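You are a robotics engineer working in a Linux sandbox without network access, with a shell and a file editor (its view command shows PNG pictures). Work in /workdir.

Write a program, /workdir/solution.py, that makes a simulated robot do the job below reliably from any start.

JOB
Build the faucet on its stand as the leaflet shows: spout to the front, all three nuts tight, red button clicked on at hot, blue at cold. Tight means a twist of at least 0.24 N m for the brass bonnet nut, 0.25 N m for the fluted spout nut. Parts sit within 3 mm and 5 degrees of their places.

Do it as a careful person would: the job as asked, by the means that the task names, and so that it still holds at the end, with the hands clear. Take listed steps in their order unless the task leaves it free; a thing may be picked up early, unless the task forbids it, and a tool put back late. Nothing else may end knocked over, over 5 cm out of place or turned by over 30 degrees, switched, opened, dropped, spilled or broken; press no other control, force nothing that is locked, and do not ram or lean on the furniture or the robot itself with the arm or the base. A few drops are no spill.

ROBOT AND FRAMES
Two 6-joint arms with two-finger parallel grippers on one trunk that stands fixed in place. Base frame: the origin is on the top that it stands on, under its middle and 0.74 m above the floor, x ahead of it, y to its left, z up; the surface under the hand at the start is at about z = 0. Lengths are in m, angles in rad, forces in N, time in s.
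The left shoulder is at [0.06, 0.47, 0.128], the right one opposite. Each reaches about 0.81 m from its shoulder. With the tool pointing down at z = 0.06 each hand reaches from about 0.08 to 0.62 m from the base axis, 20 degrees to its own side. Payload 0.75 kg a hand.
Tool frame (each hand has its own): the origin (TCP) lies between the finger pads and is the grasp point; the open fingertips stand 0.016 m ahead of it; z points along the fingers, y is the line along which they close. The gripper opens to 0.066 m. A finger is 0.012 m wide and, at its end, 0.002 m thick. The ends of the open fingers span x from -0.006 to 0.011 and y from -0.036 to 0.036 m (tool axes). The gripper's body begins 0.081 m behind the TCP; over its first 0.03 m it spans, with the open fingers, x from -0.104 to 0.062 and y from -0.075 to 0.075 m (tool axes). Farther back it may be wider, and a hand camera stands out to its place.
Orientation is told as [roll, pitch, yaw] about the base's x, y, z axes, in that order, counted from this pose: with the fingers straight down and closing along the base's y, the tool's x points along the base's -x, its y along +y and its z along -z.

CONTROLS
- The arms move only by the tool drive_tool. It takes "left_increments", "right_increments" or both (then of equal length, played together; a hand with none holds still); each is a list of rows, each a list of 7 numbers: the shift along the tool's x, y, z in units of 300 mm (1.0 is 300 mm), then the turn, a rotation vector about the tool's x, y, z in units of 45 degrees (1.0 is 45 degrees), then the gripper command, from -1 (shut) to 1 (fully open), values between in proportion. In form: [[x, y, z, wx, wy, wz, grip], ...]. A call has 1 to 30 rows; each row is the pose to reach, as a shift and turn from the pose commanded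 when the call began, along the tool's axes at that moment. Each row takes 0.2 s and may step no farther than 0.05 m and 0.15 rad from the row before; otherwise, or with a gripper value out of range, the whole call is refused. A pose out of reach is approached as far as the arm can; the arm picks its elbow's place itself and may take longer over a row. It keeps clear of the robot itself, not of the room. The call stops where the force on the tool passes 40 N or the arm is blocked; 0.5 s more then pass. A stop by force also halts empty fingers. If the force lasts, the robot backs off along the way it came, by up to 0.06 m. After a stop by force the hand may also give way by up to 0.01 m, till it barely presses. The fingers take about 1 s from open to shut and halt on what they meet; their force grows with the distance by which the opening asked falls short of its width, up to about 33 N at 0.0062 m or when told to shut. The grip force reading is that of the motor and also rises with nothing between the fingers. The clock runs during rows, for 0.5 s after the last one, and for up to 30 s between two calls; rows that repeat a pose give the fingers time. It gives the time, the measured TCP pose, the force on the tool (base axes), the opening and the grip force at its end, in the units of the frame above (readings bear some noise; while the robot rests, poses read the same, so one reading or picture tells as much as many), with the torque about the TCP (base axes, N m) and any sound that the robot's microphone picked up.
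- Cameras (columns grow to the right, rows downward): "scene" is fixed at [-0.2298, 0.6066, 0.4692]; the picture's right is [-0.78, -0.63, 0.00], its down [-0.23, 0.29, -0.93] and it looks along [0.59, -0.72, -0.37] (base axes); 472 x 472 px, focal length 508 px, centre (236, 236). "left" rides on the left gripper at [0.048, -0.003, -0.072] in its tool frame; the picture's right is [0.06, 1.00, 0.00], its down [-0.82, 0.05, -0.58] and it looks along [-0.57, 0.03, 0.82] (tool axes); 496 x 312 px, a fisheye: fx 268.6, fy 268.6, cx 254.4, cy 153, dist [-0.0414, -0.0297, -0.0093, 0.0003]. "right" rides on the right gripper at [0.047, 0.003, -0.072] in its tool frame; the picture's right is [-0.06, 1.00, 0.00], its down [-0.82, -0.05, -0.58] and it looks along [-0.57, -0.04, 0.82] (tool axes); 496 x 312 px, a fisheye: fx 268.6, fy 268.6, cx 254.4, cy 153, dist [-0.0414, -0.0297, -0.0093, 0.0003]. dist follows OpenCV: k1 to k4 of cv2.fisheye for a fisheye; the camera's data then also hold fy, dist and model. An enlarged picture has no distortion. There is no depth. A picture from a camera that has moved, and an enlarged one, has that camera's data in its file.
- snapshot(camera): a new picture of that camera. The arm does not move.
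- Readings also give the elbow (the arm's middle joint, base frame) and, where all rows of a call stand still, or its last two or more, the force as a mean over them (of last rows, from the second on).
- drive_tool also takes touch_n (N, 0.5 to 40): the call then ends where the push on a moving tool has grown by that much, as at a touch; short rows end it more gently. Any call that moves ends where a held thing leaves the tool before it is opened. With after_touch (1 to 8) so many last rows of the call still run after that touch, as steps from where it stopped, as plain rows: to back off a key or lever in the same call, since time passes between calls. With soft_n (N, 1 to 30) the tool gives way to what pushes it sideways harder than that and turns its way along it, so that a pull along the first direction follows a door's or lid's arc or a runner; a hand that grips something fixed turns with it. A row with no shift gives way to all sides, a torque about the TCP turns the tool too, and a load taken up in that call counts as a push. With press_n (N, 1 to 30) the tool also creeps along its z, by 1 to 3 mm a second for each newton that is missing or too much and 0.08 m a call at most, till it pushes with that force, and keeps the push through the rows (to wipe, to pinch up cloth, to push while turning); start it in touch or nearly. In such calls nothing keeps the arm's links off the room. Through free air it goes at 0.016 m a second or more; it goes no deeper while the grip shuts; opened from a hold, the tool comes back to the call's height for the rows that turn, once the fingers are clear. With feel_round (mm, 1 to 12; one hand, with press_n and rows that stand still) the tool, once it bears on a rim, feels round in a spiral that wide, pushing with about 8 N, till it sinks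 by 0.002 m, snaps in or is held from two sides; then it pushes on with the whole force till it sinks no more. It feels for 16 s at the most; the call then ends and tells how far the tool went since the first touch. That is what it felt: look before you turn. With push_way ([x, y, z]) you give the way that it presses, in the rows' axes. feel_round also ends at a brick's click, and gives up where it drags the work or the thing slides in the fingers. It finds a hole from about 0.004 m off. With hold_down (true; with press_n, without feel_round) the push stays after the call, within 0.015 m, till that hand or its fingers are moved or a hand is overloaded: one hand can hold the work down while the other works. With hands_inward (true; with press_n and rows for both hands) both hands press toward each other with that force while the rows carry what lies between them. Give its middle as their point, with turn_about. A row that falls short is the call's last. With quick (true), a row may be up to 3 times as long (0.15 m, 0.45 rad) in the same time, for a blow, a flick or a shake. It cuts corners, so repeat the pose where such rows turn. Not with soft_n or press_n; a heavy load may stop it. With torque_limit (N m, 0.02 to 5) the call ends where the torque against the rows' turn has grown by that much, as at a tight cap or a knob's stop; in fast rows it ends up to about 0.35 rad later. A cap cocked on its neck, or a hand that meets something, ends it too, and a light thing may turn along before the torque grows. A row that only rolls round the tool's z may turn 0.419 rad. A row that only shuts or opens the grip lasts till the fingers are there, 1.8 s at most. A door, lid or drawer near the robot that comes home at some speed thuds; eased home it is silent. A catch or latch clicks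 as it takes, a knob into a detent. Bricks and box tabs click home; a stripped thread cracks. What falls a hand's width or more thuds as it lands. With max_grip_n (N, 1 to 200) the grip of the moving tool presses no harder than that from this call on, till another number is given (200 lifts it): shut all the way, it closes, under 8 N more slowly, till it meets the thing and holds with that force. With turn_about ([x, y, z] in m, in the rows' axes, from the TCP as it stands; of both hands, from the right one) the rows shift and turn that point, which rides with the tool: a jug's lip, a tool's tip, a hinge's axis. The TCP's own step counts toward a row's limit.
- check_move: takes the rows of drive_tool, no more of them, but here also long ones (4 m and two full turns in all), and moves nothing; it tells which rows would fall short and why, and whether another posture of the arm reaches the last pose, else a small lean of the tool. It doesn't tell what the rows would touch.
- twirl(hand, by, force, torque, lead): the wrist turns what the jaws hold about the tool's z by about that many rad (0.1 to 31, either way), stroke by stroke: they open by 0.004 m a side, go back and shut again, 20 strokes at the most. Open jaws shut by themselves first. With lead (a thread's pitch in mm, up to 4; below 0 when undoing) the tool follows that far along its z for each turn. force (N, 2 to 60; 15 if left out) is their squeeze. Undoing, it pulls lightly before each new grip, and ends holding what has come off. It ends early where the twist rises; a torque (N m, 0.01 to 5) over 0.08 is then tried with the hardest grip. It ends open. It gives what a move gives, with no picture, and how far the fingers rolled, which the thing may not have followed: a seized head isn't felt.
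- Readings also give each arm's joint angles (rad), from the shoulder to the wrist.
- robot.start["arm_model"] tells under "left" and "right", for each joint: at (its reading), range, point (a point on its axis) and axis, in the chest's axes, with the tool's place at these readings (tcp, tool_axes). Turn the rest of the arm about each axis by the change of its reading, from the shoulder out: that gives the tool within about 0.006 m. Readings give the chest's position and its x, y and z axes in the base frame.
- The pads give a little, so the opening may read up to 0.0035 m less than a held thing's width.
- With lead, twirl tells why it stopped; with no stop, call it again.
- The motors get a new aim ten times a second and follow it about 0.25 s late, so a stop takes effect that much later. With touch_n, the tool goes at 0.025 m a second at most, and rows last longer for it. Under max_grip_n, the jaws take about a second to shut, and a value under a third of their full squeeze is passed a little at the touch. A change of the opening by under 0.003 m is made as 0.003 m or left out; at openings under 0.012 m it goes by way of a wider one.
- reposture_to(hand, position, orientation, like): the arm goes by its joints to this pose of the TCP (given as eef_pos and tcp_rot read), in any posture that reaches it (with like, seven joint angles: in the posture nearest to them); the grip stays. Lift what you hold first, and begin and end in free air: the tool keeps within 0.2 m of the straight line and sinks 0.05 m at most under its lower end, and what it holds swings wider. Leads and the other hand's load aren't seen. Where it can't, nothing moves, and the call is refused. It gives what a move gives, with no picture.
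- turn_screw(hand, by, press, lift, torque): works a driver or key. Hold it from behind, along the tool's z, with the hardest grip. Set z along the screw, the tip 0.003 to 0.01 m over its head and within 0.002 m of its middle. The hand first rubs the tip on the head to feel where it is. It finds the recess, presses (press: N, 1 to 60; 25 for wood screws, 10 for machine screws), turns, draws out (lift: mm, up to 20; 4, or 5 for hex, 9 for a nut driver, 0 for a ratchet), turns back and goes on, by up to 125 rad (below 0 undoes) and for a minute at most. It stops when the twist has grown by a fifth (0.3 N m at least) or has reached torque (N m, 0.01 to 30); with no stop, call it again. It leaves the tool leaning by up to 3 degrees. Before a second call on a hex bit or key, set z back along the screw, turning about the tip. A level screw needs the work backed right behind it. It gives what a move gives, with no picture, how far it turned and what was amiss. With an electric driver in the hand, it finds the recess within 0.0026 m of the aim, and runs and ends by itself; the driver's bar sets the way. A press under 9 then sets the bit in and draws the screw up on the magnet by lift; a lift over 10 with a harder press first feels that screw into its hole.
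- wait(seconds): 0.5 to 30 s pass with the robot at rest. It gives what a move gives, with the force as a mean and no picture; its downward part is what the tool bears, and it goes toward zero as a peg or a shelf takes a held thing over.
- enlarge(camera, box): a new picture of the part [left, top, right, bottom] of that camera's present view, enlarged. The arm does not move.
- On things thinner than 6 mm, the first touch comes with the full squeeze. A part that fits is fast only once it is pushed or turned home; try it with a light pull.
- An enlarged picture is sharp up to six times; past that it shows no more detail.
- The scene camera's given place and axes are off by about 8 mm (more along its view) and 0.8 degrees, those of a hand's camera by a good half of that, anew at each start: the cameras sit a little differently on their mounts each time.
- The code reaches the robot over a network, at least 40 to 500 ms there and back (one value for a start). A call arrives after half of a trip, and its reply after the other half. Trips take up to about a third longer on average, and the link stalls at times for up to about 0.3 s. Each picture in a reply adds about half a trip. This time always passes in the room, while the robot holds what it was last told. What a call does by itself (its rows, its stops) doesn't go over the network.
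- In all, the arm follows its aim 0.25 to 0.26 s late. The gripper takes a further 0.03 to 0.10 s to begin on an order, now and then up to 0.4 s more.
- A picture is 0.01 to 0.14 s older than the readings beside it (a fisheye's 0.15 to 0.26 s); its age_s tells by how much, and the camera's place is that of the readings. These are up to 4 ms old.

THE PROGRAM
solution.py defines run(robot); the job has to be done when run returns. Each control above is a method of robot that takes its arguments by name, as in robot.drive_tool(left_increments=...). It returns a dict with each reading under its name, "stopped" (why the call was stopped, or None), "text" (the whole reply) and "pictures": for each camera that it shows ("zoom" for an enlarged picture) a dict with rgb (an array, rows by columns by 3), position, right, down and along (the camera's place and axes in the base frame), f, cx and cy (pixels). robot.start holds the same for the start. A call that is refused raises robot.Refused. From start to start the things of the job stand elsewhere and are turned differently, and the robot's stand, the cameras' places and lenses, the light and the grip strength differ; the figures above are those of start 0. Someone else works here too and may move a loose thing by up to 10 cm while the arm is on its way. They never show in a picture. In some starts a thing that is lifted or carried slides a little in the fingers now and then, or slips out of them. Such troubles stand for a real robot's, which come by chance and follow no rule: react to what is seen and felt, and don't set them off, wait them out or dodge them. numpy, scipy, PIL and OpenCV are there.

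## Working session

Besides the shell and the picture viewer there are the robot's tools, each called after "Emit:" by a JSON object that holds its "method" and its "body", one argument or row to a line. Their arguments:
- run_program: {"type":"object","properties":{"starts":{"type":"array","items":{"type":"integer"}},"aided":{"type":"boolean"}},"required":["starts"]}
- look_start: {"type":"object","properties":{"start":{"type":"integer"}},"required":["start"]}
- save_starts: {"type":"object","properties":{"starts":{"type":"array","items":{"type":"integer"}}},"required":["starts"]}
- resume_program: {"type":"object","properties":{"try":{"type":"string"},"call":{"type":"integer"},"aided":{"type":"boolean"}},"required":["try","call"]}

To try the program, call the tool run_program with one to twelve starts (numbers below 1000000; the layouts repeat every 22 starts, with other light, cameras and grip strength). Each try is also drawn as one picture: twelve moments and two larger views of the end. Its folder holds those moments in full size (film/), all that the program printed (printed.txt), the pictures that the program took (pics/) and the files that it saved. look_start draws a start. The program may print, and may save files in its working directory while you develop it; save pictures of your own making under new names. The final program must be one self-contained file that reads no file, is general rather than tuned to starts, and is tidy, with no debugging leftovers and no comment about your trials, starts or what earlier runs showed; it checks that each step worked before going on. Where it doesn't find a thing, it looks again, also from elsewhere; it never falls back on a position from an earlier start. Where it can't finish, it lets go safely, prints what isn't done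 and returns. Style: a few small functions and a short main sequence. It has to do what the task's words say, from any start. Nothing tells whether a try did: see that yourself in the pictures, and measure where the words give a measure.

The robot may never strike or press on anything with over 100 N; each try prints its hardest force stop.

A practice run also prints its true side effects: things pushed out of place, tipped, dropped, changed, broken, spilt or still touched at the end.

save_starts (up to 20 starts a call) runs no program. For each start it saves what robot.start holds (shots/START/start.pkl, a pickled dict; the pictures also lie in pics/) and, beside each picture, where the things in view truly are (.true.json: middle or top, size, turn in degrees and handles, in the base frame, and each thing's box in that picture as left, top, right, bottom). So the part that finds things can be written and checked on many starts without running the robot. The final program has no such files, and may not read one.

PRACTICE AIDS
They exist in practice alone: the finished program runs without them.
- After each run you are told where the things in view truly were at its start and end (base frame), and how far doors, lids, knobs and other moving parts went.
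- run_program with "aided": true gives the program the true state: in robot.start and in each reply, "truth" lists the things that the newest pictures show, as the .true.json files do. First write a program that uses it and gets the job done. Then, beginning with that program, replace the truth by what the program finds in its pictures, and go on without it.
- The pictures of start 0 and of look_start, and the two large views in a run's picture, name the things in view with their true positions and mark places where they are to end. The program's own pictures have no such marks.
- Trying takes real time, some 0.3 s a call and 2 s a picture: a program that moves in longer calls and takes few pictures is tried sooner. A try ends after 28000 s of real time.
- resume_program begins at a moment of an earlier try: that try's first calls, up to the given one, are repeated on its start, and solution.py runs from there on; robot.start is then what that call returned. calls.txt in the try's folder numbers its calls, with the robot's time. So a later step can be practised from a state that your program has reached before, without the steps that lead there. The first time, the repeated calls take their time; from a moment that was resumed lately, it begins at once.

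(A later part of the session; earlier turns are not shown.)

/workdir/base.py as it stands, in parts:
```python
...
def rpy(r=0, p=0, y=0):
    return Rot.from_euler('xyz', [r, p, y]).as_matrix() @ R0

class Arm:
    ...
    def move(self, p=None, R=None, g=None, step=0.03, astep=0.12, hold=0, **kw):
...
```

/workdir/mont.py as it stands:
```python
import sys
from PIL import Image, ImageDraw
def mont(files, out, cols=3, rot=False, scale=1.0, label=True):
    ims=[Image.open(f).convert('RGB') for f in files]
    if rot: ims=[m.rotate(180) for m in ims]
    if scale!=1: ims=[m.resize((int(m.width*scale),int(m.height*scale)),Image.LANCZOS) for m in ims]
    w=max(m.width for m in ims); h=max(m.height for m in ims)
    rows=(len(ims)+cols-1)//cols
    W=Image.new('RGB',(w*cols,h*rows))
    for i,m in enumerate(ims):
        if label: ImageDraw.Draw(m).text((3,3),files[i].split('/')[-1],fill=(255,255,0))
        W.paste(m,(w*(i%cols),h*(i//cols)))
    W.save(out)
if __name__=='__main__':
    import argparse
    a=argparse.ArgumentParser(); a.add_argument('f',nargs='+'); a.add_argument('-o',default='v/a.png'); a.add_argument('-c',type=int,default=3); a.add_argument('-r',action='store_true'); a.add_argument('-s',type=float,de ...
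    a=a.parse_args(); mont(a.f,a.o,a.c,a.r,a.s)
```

View /workdir/v/a.png

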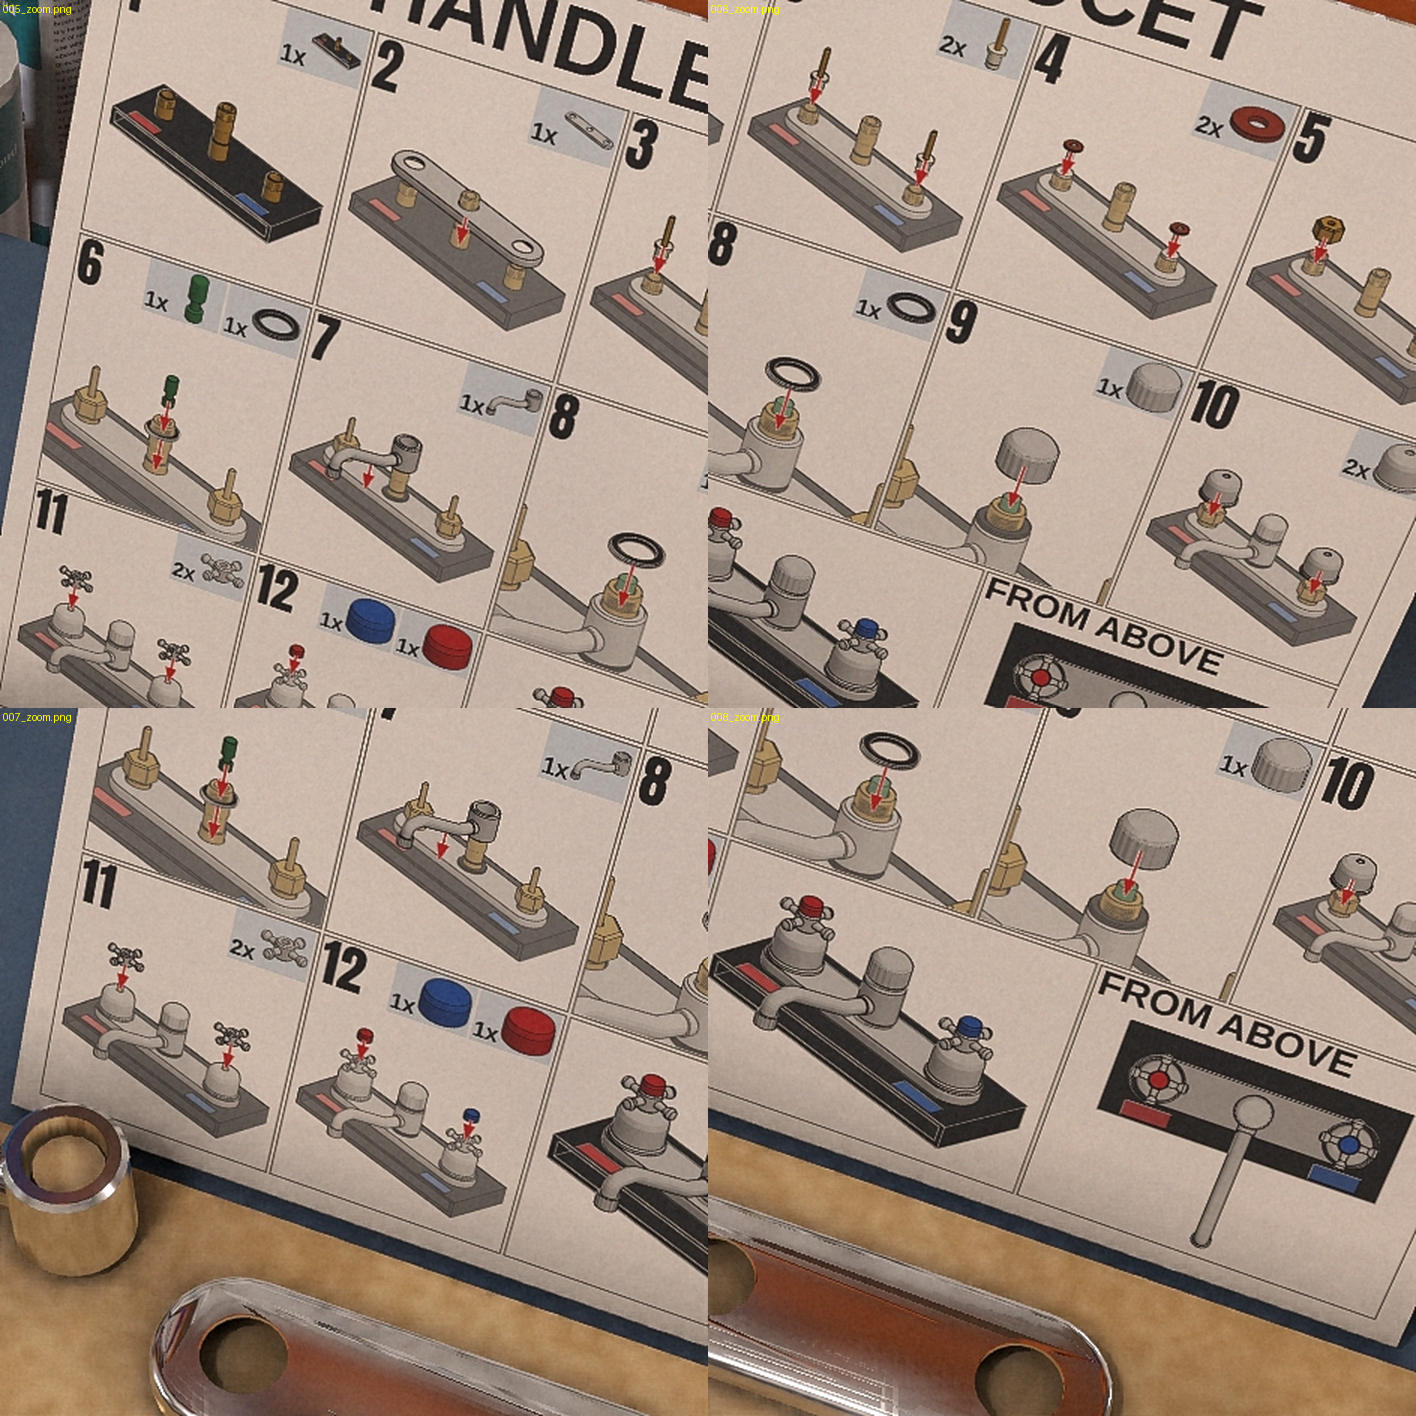

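View /workdir/v/b.png

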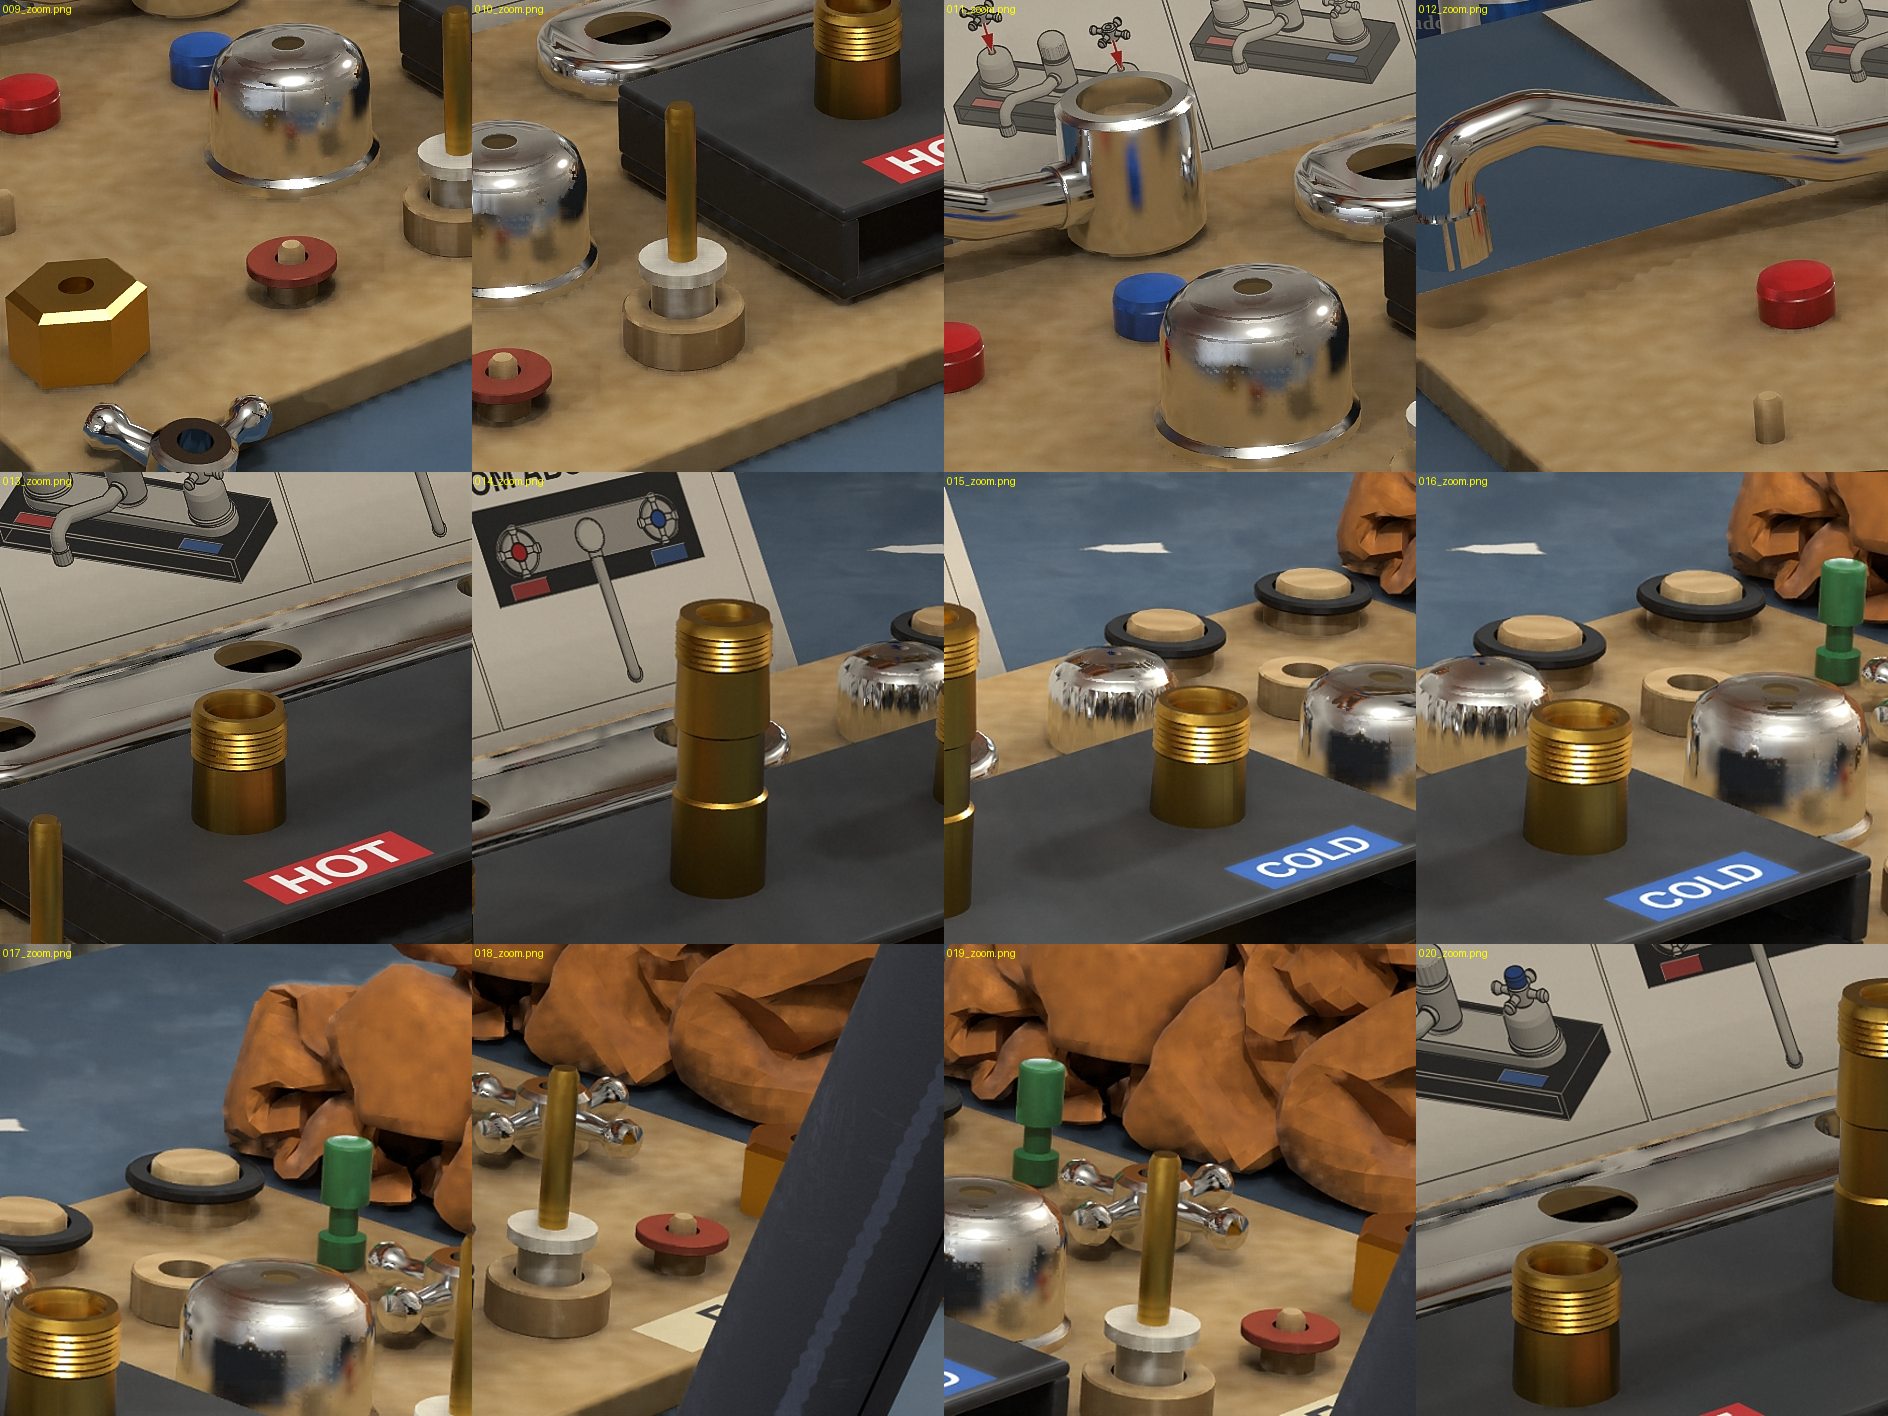

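```bash
cd /workdir; cat base.py > solution.py; cat >> solution.py <<'EOF'

import pickle, os, sys
LOG = []
def rec(r, tag):
    d = {k: v for k, v in r.items() if k != 'text'}
    d['tag'] = tag
    LOG.append(d)

def run(robot):
    print(os.getcwd(), os.cpu_count(), sys.version)
    A = {s: Arm(robot, s) for s in ('left', 'right')}
    t0 = time.time()
    A['left'].move([0.25, 0.35, 0.25], rpy())
    a = A['right']
    a.move([0.30, -0.08, 0.2], rpy())
    for box in ([0, 0, 496, 312], [100, 0, 412, 312], [50, 0, 450, 200], [200, 100, 300, 200], [100, -100, 412, 212], [-100, -100, 600, 400], [240, 140, 260, 160]):
        try:
            t = time.time()
            r = robot.enlarge(camera='right', box=box); rec(r, 'box')
            z = r['pictures']['zoom']
            print(box, r['text'], z['f'], z['cx'], z['cy'], z['rgb'].shape, time.time() - t)
        except robot.Refused as e:
            print(box, e)
    for side, ys in (('right', (-0.08, -0.18, -0.28, -0.38)), ('left', (0.22, 0.12, 0.02, -0.08))):
        a = A[side]
        for y in ys:
            for x, z in ((0.28, 0.22), (0.36, 0.22), (0.36, 0.15), (0.28, 0.15)):
                t = time.time()
                r = a.move([x, y, z], rpy(), hold=2)
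                t1 = time.time()
                s = robot.snapshot(camera=side)
                s.update({k: v for k, v in r.items() if k not in ('pictures', 'truth')}); s['cmd'] = a.p
                rec(s, side)
                print(side, a.p, r[side + '_eef_pos'], r[side + '_tcp_rot'], r[side + '_wrist_force'], round(t1 - t, 2), round(time.time() - t1, 2))
        a.move([0.25, -0.4 if side == 'right' else 0.35, 0.25], rpy())
    pickle.dump(LOG, open('log.pkl', 'wb'))
    print(time.time() - t0)
EOF
```

```text
(no output)
```

Emit:
{"method": "run_program", "body": {
  "starts": [0,6,17],
  "aided": true
}}

```text
start 0: the program ran to its end; ended at 69 s after 75 calls; force stops 0; side effects: none; picture: runs/005_start0/film.png
truly, at the start (base frame, m): chrome deck plate middle [0.409, -0.08, 0.019], turned -90.0 degrees; valve cartridge middle [0.246, 0.115, 0.047], turned -90.0 degrees; fiber gasket middle [0.246, 0.172, 0.022], turned -90.0 degrees; chrome dome middle [0.316, 0.128, 0.031], turned -90.0 degrees; cross handle middle [0.329, 0.218, 0.022], turned -90.0 degrees; spout seal ring middle [0.44, -0.325, 0.022], turned -90.0 degrees; valve cartridge middle [0.246, -0.275, 0.047], turned -90.0 degrees; fiber gasket middle [0.246, -0.332, 0.022], turned -90.0 degrees; chrome dome middle [0.316, -0.288, 0.031], turned -90.0 degrees; cross handle middle [0.329, -0.378, 0.022], turned -90.0 degrees; spout seal ring middle [0.44, -0.395, 0.022], turned -90.0 degrees; swing spout middle [0.439, 0.169, 0.045], turned -180.0 degrees; spray diverter middle [0.384, -0.33, 0.03], turned -90.0 degrees; brass bonnet nut middle [0.252, 0.246, 0.023], turned -22.0 degrees; red index button middle [0.382, 0.185, 0.019], turned -90.0 degrees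; brass bonnet nut middle [0.252, -0.395, 0.023], turned -90.0 degrees
truly, at the end (base frame, m): chrome deck plate middle [0.409, -0.08, 0.019], turned -90.0 degrees; valve cartridge middle [0.246, 0.115, 0.047], turned -90.0 degrees; fiber gasket middle [0.246, 0.172, 0.022], turned -90.0 degrees; chrome dome middle [0.316, 0.128, 0.031], turned -90.0 degrees; cross handle middle [0.329, 0.218, 0.022], turned -90.0 degrees; spout seal ring middle [0.44, -0.325, 0.022], turned -90.0 degrees; valve cartridge middle [0.246, -0.275, 0.047], turned -90.0 degrees; fiber gasket middle [0.246, -0.332, 0.022], turned -90.0 degrees; chrome dome middle [0.316, -0.288, 0.031], turned -90.0 degrees; cross handle middle [0.329, -0.378, 0.022], turned -90.0 degrees; spout seal ring middle [0.44, -0.395, 0.022], turned -90.0 degrees; swing spout middle [0.439, 0.169, 0.045], turned -180.0 degrees; spray diverter middle [0.384, -0.33, 0.03], turned -90.0 degrees; brass bonnet nut middle [0.252, 0.246, 0.023], turned -22.0 degrees; red index button middle [0.382, 0.185, 0.019], turned -90.0 degrees; brass bonnet nut middle [0.252, -0.395, 0.023], turned -90.0 degrees
-0.18  0.15] [0.2816, -0.1802, 0.145] [-0.012, 0.01, -0.003] [7.0, 8.5, 1.5] 1.03 0.5
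right [ 0.28 -0.28  0.22] [0.2805, -0.2784, 0.2176] [0.0, 0.005, -0.003] [5.7, 6.2, 1.8] 1.2 0.6
right [ 0.36 -0.28  0.22] [0.357, -0.2809, 0.2205] [0.009, -0.003, -0.003] [-8.9, -5.2, -5.9] 1.0 0.5
right [ 0.36 -0.28  0.15] [0.3596, -0.2797, 0.1554] [0.012, -0.009, -0.004] [1.3, 1.8, 5.0] 1.01 0.53
right [ 0.28 -0.28  0.15] [0.2811, -0.2802, 0.1476] [-0.003, 0.01, -0.003] [9.2, 6.8, 1.4] 1.07 0.55
right [ 0.28 -0.38  0.22] [0.2792, -0.3793, 0.2139] [0.002, 0.017, -0.003] [0.8, 1.2, -6.6] 1.23 0.55
right [ 0.36 -0.38  0.22] [0.3571, -0.3812, 0.2207] [0.008, 0.002, -0.003] [-9.1, -2.3, -4.6] 0.99 0.52
right [ 0.36 -0.38  0.15] [0.3595, -0.3804, 0.1554] [0.012, -0.009, -0.006] [1.9, 0.4, 5.5] 1.0 0.57
right [ 0.28 -0.38  0.15] [0.282, -0.3795, 0.1492] [0.009, 0.005, -0.004] [9.4, 3.1, 0.7] 0.96 0.49
left [0.28 0.22 0.22] [0.2781, 0.2248, 0.2224] [-0.009, 0.002, -0.002] [-5.5, 7.8, -3.7] 1.18 0.6
left [0.36 0.22 0.22] [0.3587, 0.2217, 0.2225] [-0.012, -0.003, 0.0] [-8.6, 6.0, -5.2] 1.0 0.52
left [0.36 0.22 0.15] [0.3603, 0.2202, 0.1567] [-0.016, -0.008, 0.0] [1.6, -0.6, 5.0] 1.01 0.55
left [0.28 0.22 0.15] [0.2813, 0.2198, 0.1471] [0.002, 0.01, -0.002] [7.5, -7.1, 1.8] 1.03 0.58
left [0.28 0.12 0.22] [0.2784, 0.1233, 0.2243] [-0.012, -0.005, -0.001] [-5.5, 10.5, -6.4] 1.21 0.56
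left [0.36 0.12 0.22] [0.3573, 0.1221, 0.2238] [-0.01, -0.005, -0.001] [-9.1, 9.2, -6.3] 1.02 0.54
left [0.36 0.12 0.15] [0.3591, 0.1199, 0.1578] [-0.014, -0.009, -0.002] [2.0, -1.6, 4.6] 1.02 0.57
left [0.28 0.12 0.15] [0.2815, 0.1214, 0.1442] [0.01, 0.01, -0.002] [7.1, -10.7, 0.3] 1.03 0.49
left [0.28 0.02 0.22] [0.2798, 0.0225, 0.2247] [-0.01, -0.005, -0.003] [-6.5, 15.8, -8.8] 1.23 0.54
left [0.36 0.02 0.22] [0.3415, 0.0212, 0.2245] [-0.009, -0.005, 0.0] [-5.6, 8.1, -3.9] 0.79 0.54
left [0.36 0.02 0.15] [0.3424, 0.0202, 0.1369] [0.021, 0.014, -0.002] [11.7, -19.6, 3.9] 1.02 0.52
left [0.28 0.02 0.15] [0.2641, 0.0204, 0.1395] [0.021, 0.009, -0.003] [7.8, -16.2, 3.0] 1.04 0.52
left [ 0.28 -0.08  0.22] [0.2639, -0.0365, 0.1948] [-0.009, -0.005, -0.003] [-1.2, 5.5, -0.1] 1.04 0.66
left [ 0.36 -0.08  0.22] [0.2638, -0.0363, 0.1946] [-0.007, -0.005, -0.003] [-2.6, 6.6, -0.9] 0.58 0.48
left [ 0.36 -0.08  0.15] [0.2641, -0.0363, 0.1053] [0.026, 0.009, -0.005] [8.5, -23.4, 2.3] 1.22 0.51
left [ 0.28 -0.08  0.15] [0.1881, -0.035, 0.1058] [0.026, 0.002, -0.002] [5.3, -19.5, 2.1] 1.05 0.55
59.466456174850464

start 6: the program ran to its end; ended at 93 s after 75 calls; force stops 0; side effects: none; picture: runs/005_start6/film.png
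truly, at the start (base frame, m): chrome deck plate middle [0.409, -0.08, 0.019], turned -90.0 degrees; valve cartridge middle [0.246, 0.115, 0.047], turned -90.0 degrees; fiber gasket middle [0.246, 0.172, 0.022], turned -90.0 degrees; chrome dome middle [0.316, 0.128, 0.031], turned -90.0 degrees; cross handle middle [0.329, 0.218, 0.022], turned -90.0 degrees; spout seal ring middle [0.44, -0.325, 0.022], turned -90.0 degrees; valve cartridge middle [0.246, -0.275, 0.047], turned -90.0 degrees; fiber gasket middle [0.246, -0.332, 0.022], turned -90.0 degrees; chrome dome middle [0.316, -0.288, 0.031], turned -90.0 degrees; cross handle middle [0.347, -0.41, 0.022], turned -90.0 degrees; spout seal ring middle [0.44, -0.395, 0.022], turned -90.0 degrees; swing spout middle [0.439, 0.169, 0.045], turned -180.0 degrees; spray diverter middle [0.384, -0.33, 0.03], turned -90.0 degrees; brass bonnet nut middle [0.252, 0.235, 0.023], turned -90.0 degrees; red index button middle [0.391, 0.202, 0.019], turned 41.0 degrees; brass bonnet nut middle [0.252, -0.395, 0.023], turned -90.0 degrees
truly, at the end (base frame, m): chrome deck plate middle [0.409, -0.08, 0.019], turned -90.0 degrees; valve cartridge middle [0.246, 0.115, 0.047], turned -90.0 degrees; fiber gasket middle [0.246, 0.172, 0.022], turned -90.0 degrees; chrome dome middle [0.316, 0.128, 0.031], turned -90.0 degrees; cross handle middle [0.329, 0.218, 0.022], turned -90.0 degrees; spout seal ring middle [0.44, -0.325, 0.022], turned -90.0 degrees; valve cartridge middle [0.246, -0.275, 0.047], turned -90.0 degrees; fiber gasket middle [0.246, -0.332, 0.022], turned -90.0 degrees; chrome dome middle [0.316, -0.288, 0.031], turned -90.0 degrees; cross handle middle [0.347, -0.41, 0.022], turned -90.0 degrees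; spout seal ring middle [0.44, -0.395, 0.022], turned -90.0 degrees; swing spout middle [0.439, 0.169, 0.045], turned -180.0 degrees; spray diverter middle [0.384, -0.33, 0.03], turned -90.0 degrees; brass bonnet nut middle [0.252, 0.235, 0.023], turned -90.0 degrees; red index button middle [0.391, 0.202, 0.019], turned 41.0 degrees; brass bonnet nut middle [0.252, -0.395, 0.023], turned -90.0 degrees
8  0.15] [0.2809, -0.1796, 0.1429] [-0.019, 0.012, 0.0] [8.3, 9.3, 1.5] 1.26 0.67
right [ 0.28 -0.28  0.22] [0.2833, -0.2771, 0.2161] [-0.007, 0.007, -0.002] [7.0, 7.0, 2.5] 1.49 0.72
right [ 0.36 -0.28  0.22] [0.359, -0.2808, 0.2212] [0.003, -0.002, -0.002] [-10.3, -6.2, -6.4] 1.18 0.65
right [ 0.36 -0.28  0.15] [0.3603, -0.2802, 0.157] [0.009, -0.01, -0.002] [1.4, 0.5, 5.0] 1.24 0.67
right [ 0.28 -0.28  0.15] [0.2821, -0.2798, 0.1474] [-0.007, 0.012, 0.0] [8.9, 6.3, 1.5] 1.32 0.66
right [ 0.28 -0.38  0.22] [0.2774, -0.3809, 0.2142] [-0.003, 0.02, -0.002] [1.0, 1.8, -6.9] 1.53 0.64
right [ 0.36 -0.38  0.22] [0.3569, -0.3816, 0.2198] [0.005, 0.002, -0.002] [-9.3, -2.2, -4.5] 1.36 0.68
right [ 0.36 -0.38  0.15] [0.36, -0.3806, 0.1538] [0.008, -0.009, -0.002] [2.6, 0.6, 3.8] 1.37 0.65
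right [ 0.28 -0.38  0.15] [0.2808, -0.3793, 0.1471] [0.003, 0.007, 0.0] [9.5, 2.6, 0.4] 1.25 0.69
left [0.28 0.22 0.22] [0.2771, 0.2238, 0.2228] [-0.003, -0.002, -0.004] [-5.0, 8.4, -3.5] 1.35 0.67
left [0.36 0.22 0.22] [0.3566, 0.2218, 0.2225] [-0.007, -0.005, -0.003] [-9.3, 6.7, -7.5] 1.24 0.72
left [0.36 0.22 0.15] [0.36, 0.2199, 0.1569] [-0.012, -0.012, -0.003] [2.3, -0.5, 4.6] 1.23 0.64
left [0.28 0.22 0.15] [0.281, 0.22, 0.1462] [0.007, 0.007, -0.002] [8.6, -8.0, 2.6] 1.23 0.66
left [0.28 0.12 0.22] [0.2785, 0.1229, 0.2237] [-0.007, -0.007, -0.004] [-6.2, 11.4, -7.3] 1.46 0.63
left [0.36 0.12 0.22] [0.3564, 0.1198, 0.225] [-0.005, -0.005, -0.003] [-10.4, 11.8, -8.0] 1.19 0.65
left [0.36 0.12 0.15] [0.358, 0.1199, 0.1549] [-0.006, -0.007, -0.003] [2.9, -4.3, 4.5] 1.26 0.69
left [0.28 0.12 0.15] [0.2805, 0.1206, 0.1449] [0.015, 0.007, -0.003] [8.1, -11.4, 2.2] 1.27 0.7
left [0.28 0.02 0.22] [0.2798, 0.021, 0.2239] [-0.004, -0.007, -0.004] [-8.3, 17.6, -9.4] 1.48 0.85
left [0.36 0.02 0.22] [0.3394, 0.0199, 0.2236] [-0.002, -0.007, -0.004] [-1.1, 0.5, 1.4] 1.2 0.67
left [0.36 0.02 0.15] [0.3412, 0.0195, 0.1367] [0.026, 0.012, -0.003] [12.7, -21.6, 4.7] 1.31 0.7
left [0.28 0.02 0.15] [0.2628, 0.0214, 0.1389] [0.026, 0.005, -0.004] [8.9, -16.1, 1.9] 1.36 0.67
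left [ 0.28 -0.08  0.22] [0.2625, -0.0357, 0.194] [-0.002, -0.007, -0.004] [-3.7, 8.3, -1.8] 1.2 0.64
left [ 0.36 -0.08  0.22] [0.2625, -0.0363, 0.1947] [-0.004, -0.009, -0.004] [-2.8, 4.1, 0.6] 0.79 0.71
left [ 0.36 -0.08  0.15] [0.2633, -0.0363, 0.1055] [0.031, 0.005, -0.004] [8.9, -24.2, 3.9] 1.36 0.66
left [ 0.28 -0.08  0.15] [0.1858, -0.036, 0.1069] [0.028, -0.002, 0.002] [5.8, -21.0, 2.0] 1.27 0.98
73.74165797233582

start 17: the program ran to its end; ended at 91 s after 75 calls; force stops 0; side effects: none; picture: runs/005_start17/film.png
truly, at the start (base frame, m): chrome deck plate middle [0.409, -0.08, 0.019], turned -90.0 degrees; valve cartridge middle [0.246, 0.115, 0.047], turned -90.0 degrees; fiber gasket middle [0.246, 0.172, 0.022], turned -90.0 degrees; chrome dome middle [0.316, 0.128, 0.031], turned -90.0 degrees; cross handle middle [0.171, 0.206, 0.01], turned -68.0 degrees; spout seal ring middle [0.44, -0.325, 0.022], turned -90.0 degrees; valve cartridge middle [0.246, -0.275, 0.047], turned -90.0 degrees; fiber gasket middle [0.246, -0.332, 0.022], turned -90.0 degrees; chrome dome middle [0.316, -0.288, 0.031], turned -90.0 degrees; cross handle middle [0.329, -0.378, 0.022], turned -90.0 degrees; spout seal ring middle [0.44, -0.395, 0.022], turned -90.0 degrees; swing spout middle [0.439, 0.169, 0.045], turned -180.0 degrees; spray diverter middle [0.384, -0.33, 0.03], turned -90.0 degrees; brass bonnet nut middle [0.252, 0.235, 0.023], turned -90.0 degrees; red index button middle [0.382, 0.185, 0.019], turned -90.0 degrees; brass bonnet nut middle [0.252, -0.395, 0.023], turned -90.0 degrees
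truly, at the end (base frame, m): chrome deck plate middle [0.409, -0.08, 0.019], turned -90.0 degrees; valve cartridge middle [0.246, 0.115, 0.047], turned -90.0 degrees; fiber gasket middle [0.246, 0.172, 0.022], turned -90.0 degrees; chrome dome middle [0.316, 0.128, 0.031], turned -90.0 degrees; cross handle middle [0.171, 0.206, 0.01], turned -68.0 degrees; spout seal ring middle [0.44, -0.325, 0.022], turned -90.0 degrees; valve cartridge middle [0.246, -0.275, 0.047], turned -90.0 degrees; fiber gasket middle [0.246, -0.332, 0.022], turned -90.0 degrees; chrome dome middle [0.316, -0.288, 0.031], turned -90.0 degrees; cross handle middle [0.329, -0.378, 0.022], turned -90.0 degrees; spout seal ring middle [0.44, -0.395, 0.022], turned -90.0 degrees; swing spout middle [0.439, 0.169, 0.045], turned -180.0 degrees; spray diverter middle [0.384, -0.33, 0.03], turned -90.0 degrees; brass bonnet nut middle [0.252, 0.235, 0.023], turned -90.0 degrees; red index button middle [0.382, 0.185, 0.019], turned -90.0 degrees; brass bonnet nut middle [0.252, -0.395, 0.023], turned -90.0 degrees
] [2.0, 1.3, 4.6] 1.27 0.66
right [ 0.28 -0.18  0.15] [0.2816, -0.1789, 0.1446] [-0.014, 0.009, 0.0] [7.7, 10.0, 2.1] 1.22 0.66
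right [ 0.28 -0.28  0.22] [0.2826, -0.276, 0.217] [-0.004, 0.002, 0.0] [7.1, 6.4, 2.0] 1.49 0.72
right [ 0.36 -0.28  0.22] [0.3581, -0.2801, 0.221] [0.005, -0.004, 0.0] [-9.2, -5.3, -6.5] 1.27 0.63
right [ 0.36 -0.28  0.15] [0.3611, -0.2788, 0.1558] [0.009, -0.011, 0.0] [0.5, 0.6, 4.5] 1.22 0.64
right [ 0.28 -0.28  0.15] [0.2814, -0.2775, 0.1478] [-0.005, 0.011, 0.0] [8.8, 6.0, 1.8] 1.27 0.64
right [ 0.28 -0.38  0.22] [0.2797, -0.3798, 0.2146] [0.0, 0.016, 0.0] [-0.5, 0.7, -7.0] 1.39 0.62
right [ 0.36 -0.38  0.22] [0.3566, -0.381, 0.2187] [0.005, 0.005, 0.0] [-9.0, -1.4, -3.5] 1.19 0.76
right [ 0.36 -0.38  0.15] [0.3602, -0.3801, 0.1544] [0.011, -0.01, -0.002] [1.4, -0.4, 5.3] 1.22 0.82
right [ 0.28 -0.38  0.15] [0.2832, -0.3788, 0.1484] [0.007, 0.002, 0.0] [9.3, 1.9, 0.6] 1.23 0.8
left [0.28 0.22 0.22] [0.2765, 0.2242, 0.2219] [-0.004, 0.002, 0.0] [-5.4, 7.1, -5.9] 1.36 0.74
left [0.36 0.22 0.22] [0.3573, 0.2213, 0.2215] [-0.009, -0.002, -0.002] [-10.5, 7.8, -6.6] 1.28 0.78
left [0.36 0.22 0.15] [0.3603, 0.219, 0.1573] [-0.014, -0.009, 0.0] [2.4, -1.8, 4.9] 1.16 0.71
left [0.28 0.22 0.15] [0.2808, 0.2186, 0.1467] [0.006, 0.01, 0.002] [8.2, -8.0, 2.6] 1.18 0.72
left [0.28 0.12 0.22] [0.2792, 0.1229, 0.2227] [-0.007, -0.004, 0.0] [-6.3, 10.5, -6.1] 1.49 0.67
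left [0.36 0.12 0.22] [0.3572, 0.1221, 0.224] [-0.007, -0.002, 0.0] [-10.8, 12.4, -8.5] 1.24 0.72
left [0.36 0.12 0.15] [0.3597, 0.1205, 0.1583] [-0.012, -0.007, 0.0] [0.5, -0.5, 4.5] 1.21 0.79
left [0.28 0.12 0.15] [0.2814, 0.1196, 0.1438] [0.014, 0.011, 0.002] [7.7, -11.5, 2.5] 1.47 0.7
left [0.28 0.02 0.22] [0.2803, 0.0219, 0.2242] [-0.005, -0.004, -0.002] [-9.8, 19.4, -9.9] 1.5 0.76
left [0.36 0.02 0.22] [0.3398, 0.0211, 0.2253] [-0.005, -0.004, 0.0] [-5.6, 9.2, -3.6] 1.02 0.69
left [0.36 0.02 0.15] [0.3423, 0.0182, 0.1387] [0.018, 0.011, 0.002] [13.6, -21.5, 5.0] 1.26 0.78
left [0.28 0.02 0.15] [0.262, 0.0198, 0.1383] [0.024, 0.009, 0.0] [8.1, -17.7, 2.4] 1.28 0.68
left [ 0.28 -0.08  0.22] [0.2601, -0.0368, 0.1969] [-0.012, -0.009, 0.0] [-4.8, 13.6, -3.0] 1.1 0.68
left [ 0.36 -0.08  0.22] [0.2644, -0.0369, 0.1841] [0.014, 0.002, 0.0] [-0.2, -0.9, -0.8] 0.83 0.7
left [ 0.36 -0.08  0.15] [0.2634, -0.0382, 0.1136] [0.01, 0.004, -0.009] [6.1, -19.6, 5.9] 2.75 1.44
left [ 0.28 -0.08  0.15] [0.1861, -0.0366, 0.1057] [0.028, 0.0, 0.0] [5.6, -21.1, 1.9] 3.1 0.67
77.44999480247498
```

```bash
cd /workdir; ls runs/005_start0; cat runs/005_start0/printed.txt; tail -1 runs/005_start*/printed.txt
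```

```text
calls.txt
film
film.png
log.pkl
pics
printed.txt
solution.py
/workdir/runs/005_start0 2 3.13.15 (main, Aug  5 2026, 12:25:43) [GCC 15.3.0]
[0, 0, 496, 312] 0.43 times; it has an f, cx and cy of its own 115.7 247.8 247.8 (496, 496, 3) 0.615117073059082
[100, 0, 412, 312] 1.10 times; it has an f, cx and cy of its own 295.0 243.9 240.4 (496, 496, 3) 0.5339181423187256
[50, 0, 450, 200] 0.70 times; it has an f, cx and cy of its own 188.1 261.4 323.2 (496, 496, 3) 0.6146166324615479
[200, 100, 300, 200] 4.81 times; it has an f, cx and cy of its own 1292.7 270.2 263.1 (496, 496, 3) 0.474621057510376
[100, -100, 412, 212] -100 is not a number from 0 to 312
[-100, -100, 600, 400] -100 is not a number from 0 to 496
[240, 140, 260, 160] 6.89 times; it has an f, cx and cy of its own 1850.3 278.0 268.2 (496, 496, 3) 0.6239538192749023
right [ 0.28 -0.08  0.22] [0.2822, -0.078, 0.2064] [-0.026, 0.014, -0.003] [-0.3, 0.0, -7.1] 0.8 0.54
right [ 0.36 -0.08  0.22] [0.3588, -0.0803, 0.2227] [0.003, -0.003, -0.003] [-11.4, -15.2, -8.1] 1.06 0.53
right [ 0.36 -0.08  0.15] [0.3602, -0.0795, 0.1415] [-0.016, 0.012, -0.003] [8.9, 12.6, 2.5] 1.04 0.58
right [ 0.28 -0.08  0.15] [0.2812, -0.0796, 0.1396] [-0.019, 0.011, -0.003] [8.3, 12.2, 1.8] 1.04 0.5
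right [ 0.28 -0.18  0.22] [0.2822, -0.1769, 0.2154] [-0.007, 0.005, -0.004] [7.1, 10.5, 2.1] 1.25 0.52
right [ 0.36 -0.18  0.22] [0.359, -0.1802, 0.2226] [0.005, -0.003, -0.003] [-9.5, -7.7, -6.1] 1.02 0.6
right [ 0.36 -0.18  0.15] [0.3602, -0.1797, 0.1565] [0.01, -0.007, -0.004] [0.4, 0.9, 4.8] 1.06 0.5
right [ 0.28 -0.18  0.15] [0.2816, -0.1802, 0.145] [-0.012, 0.01, -0.003] [7.0, 8.5, 1.5] 1.03 0.5
right [ 0.28 -0.28  0.22] [0.2805, -0.2784, 0.2176] [0.0, 0.005, -0.003] [5.7, 6.2, 1.8] 1.2 0.6
right [ 0.36 -0.28  0.22] [0.357, -0.2809, 0.2205] [0.009, -0.003, -0.003] [-8.9, -5.2, -5.9] 1.0 0.5
right [ 0.36 -0.28  0.15] [0.3596, -0.2797, 0.1554] [0.012, -0.009, -0.004] [1.3, 1.8, 5.0] 1.01 0.53
right [ 0.28 -0.28  0.15] [0.2811, -0.2802, 0.1476] [-0.003, 0.01, -0.003] [9.2, 6.8, 1.4] 1.07 0.55
right [ 0.28 -0.38  0.22] [0.2792, -0.3793, 0.2139] [0.002, 0.017, -0.003] [0.8, 1.2, -6.6] 1.23 0.55
right [ 0.36 -0.38  0.22] [0.3571, -0.3812, 0.2207] [0.008, 0.002, -0.003] [-9.1, -2.3, -4.6] 0.99 0.52
right [ 0.36 -0.38  0.15] [0.3595, -0.3804, 0.1554] [0.012, -0.009, -0.006] [1.9, 0.4, 5.5] 1.0 0.57
right [ 0.28 -0.38  0.15] [0.282, -0.3795, 0.1492] [0.009, 0.005, -0.004] [9.4, 3.1, 0.7] 0.96 0.49
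left [0.28 0.22 0.22] [0.2781, 0.2248, 0.2224] [-0.009, 0.002, -0.002] [-5.5, 7.8, -3.7] 1.18 0.6
left [0.36 0.22 0.22] [0.3587, 0.2217, 0.2225] [-0.012, -0.003, 0.0] [-8.6, 6.0, -5.2] 1.0 0.52
left [0.36 0.22 0.15] [0.3603, 0.2202, 0.1567] [-0.016, -0.008, 0.0] [1.6, -0.6, 5.0] 1.01 0.55
left [0.28 0.22 0.15] [0.2813, 0.2198, 0.1471] [0.002, 0.01, -0.002] [7.5, -7.1, 1.8] 1.03 0.58
left [0.28 0.12 0.22] [0.2784, 0.1233, 0.2243] [-0.012, -0.005, -0.001] [-5.5, 10.5, -6.4] 1.21 0.56
left [0.36 0.12 0.22] [0.3573, 0.1221, 0.2238] [-0.01, -0.005, -0.001] [-9.1, 9.2, -6.3] 1.02 0.54
left [0.36 0.12 0.15] [0.3591, 0.1199, 0.1578] [-0.014, -0.009, -0.002] [2.0, -1.6, 4.6] 1.02 0.57
left [0.28 0.12 0.15] [0.2815, 0.1214, 0.1442] [0.01, 0.01, -0.002] [7.1, -10.7, 0.3] 1.03 0.49
left [0.28 0.02 0.22] [0.2798, 0.0225, 0.2247] [-0.01, -0.005, -0.003] [-6.5, 15.8, -8.8] 1.23 0.54
left [0.36 0.02 0.22] [0.3415, 0.0212, 0.2245] [-0.009, -0.005, 0.0] [-5.6, 8.1, -3.9] 0.79 0.54
left [0.36 0.02 0.15] [0.3424, 0.0202, 0.1369] [0.021, 0.014, -0.002] [11.7, -19.6, 3.9] 1.02 0.52
left [0.28 0.02 0.15] [0.2641, 0.0204, 0.1395] [0.021, 0.009, -0.003] [7.8, -16.2, 3.0] 1.04 0.52
left [ 0.28 -0.08  0.22] [0.2639, -0.0365, 0.1948] [-0.009, -0.005, -0.003] [-1.2, 5.5, -0.1] 1.04 0.66
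left [ 0.36 -0.08  0.22] [0.2638, -0.0363, 0.1946] [-0.007, -0.005, -0.003] [-2.6, 6.6, -0.9] 0.58 0.48
left [ 0.36 -0.08  0.15] [0.2641, -0.0363, 0.1053] [0.026, 0.009, -0.005] [8.5, -23.4, 2.3] 1.22 0.51
left [ 0.28 -0.08  0.15] [0.1881, -0.035, 0.1058] [0.026, 0.002, -0.002] [5.3, -19.5, 2.1] 1.05 0.55
59.466456174850464tail: option used in invalid context -- 1
```

```bash
cd /workdir; P=runs/005_start0/pics; F=($P/*zoom.png); G=($P/0[1-9]*_right.png); python3 mont.py -c 3 ${F[@]} -o v/a.png;  python3 mont.py -c 4 ${G[@]} -o v/b.png
```

```text
(no output)
```

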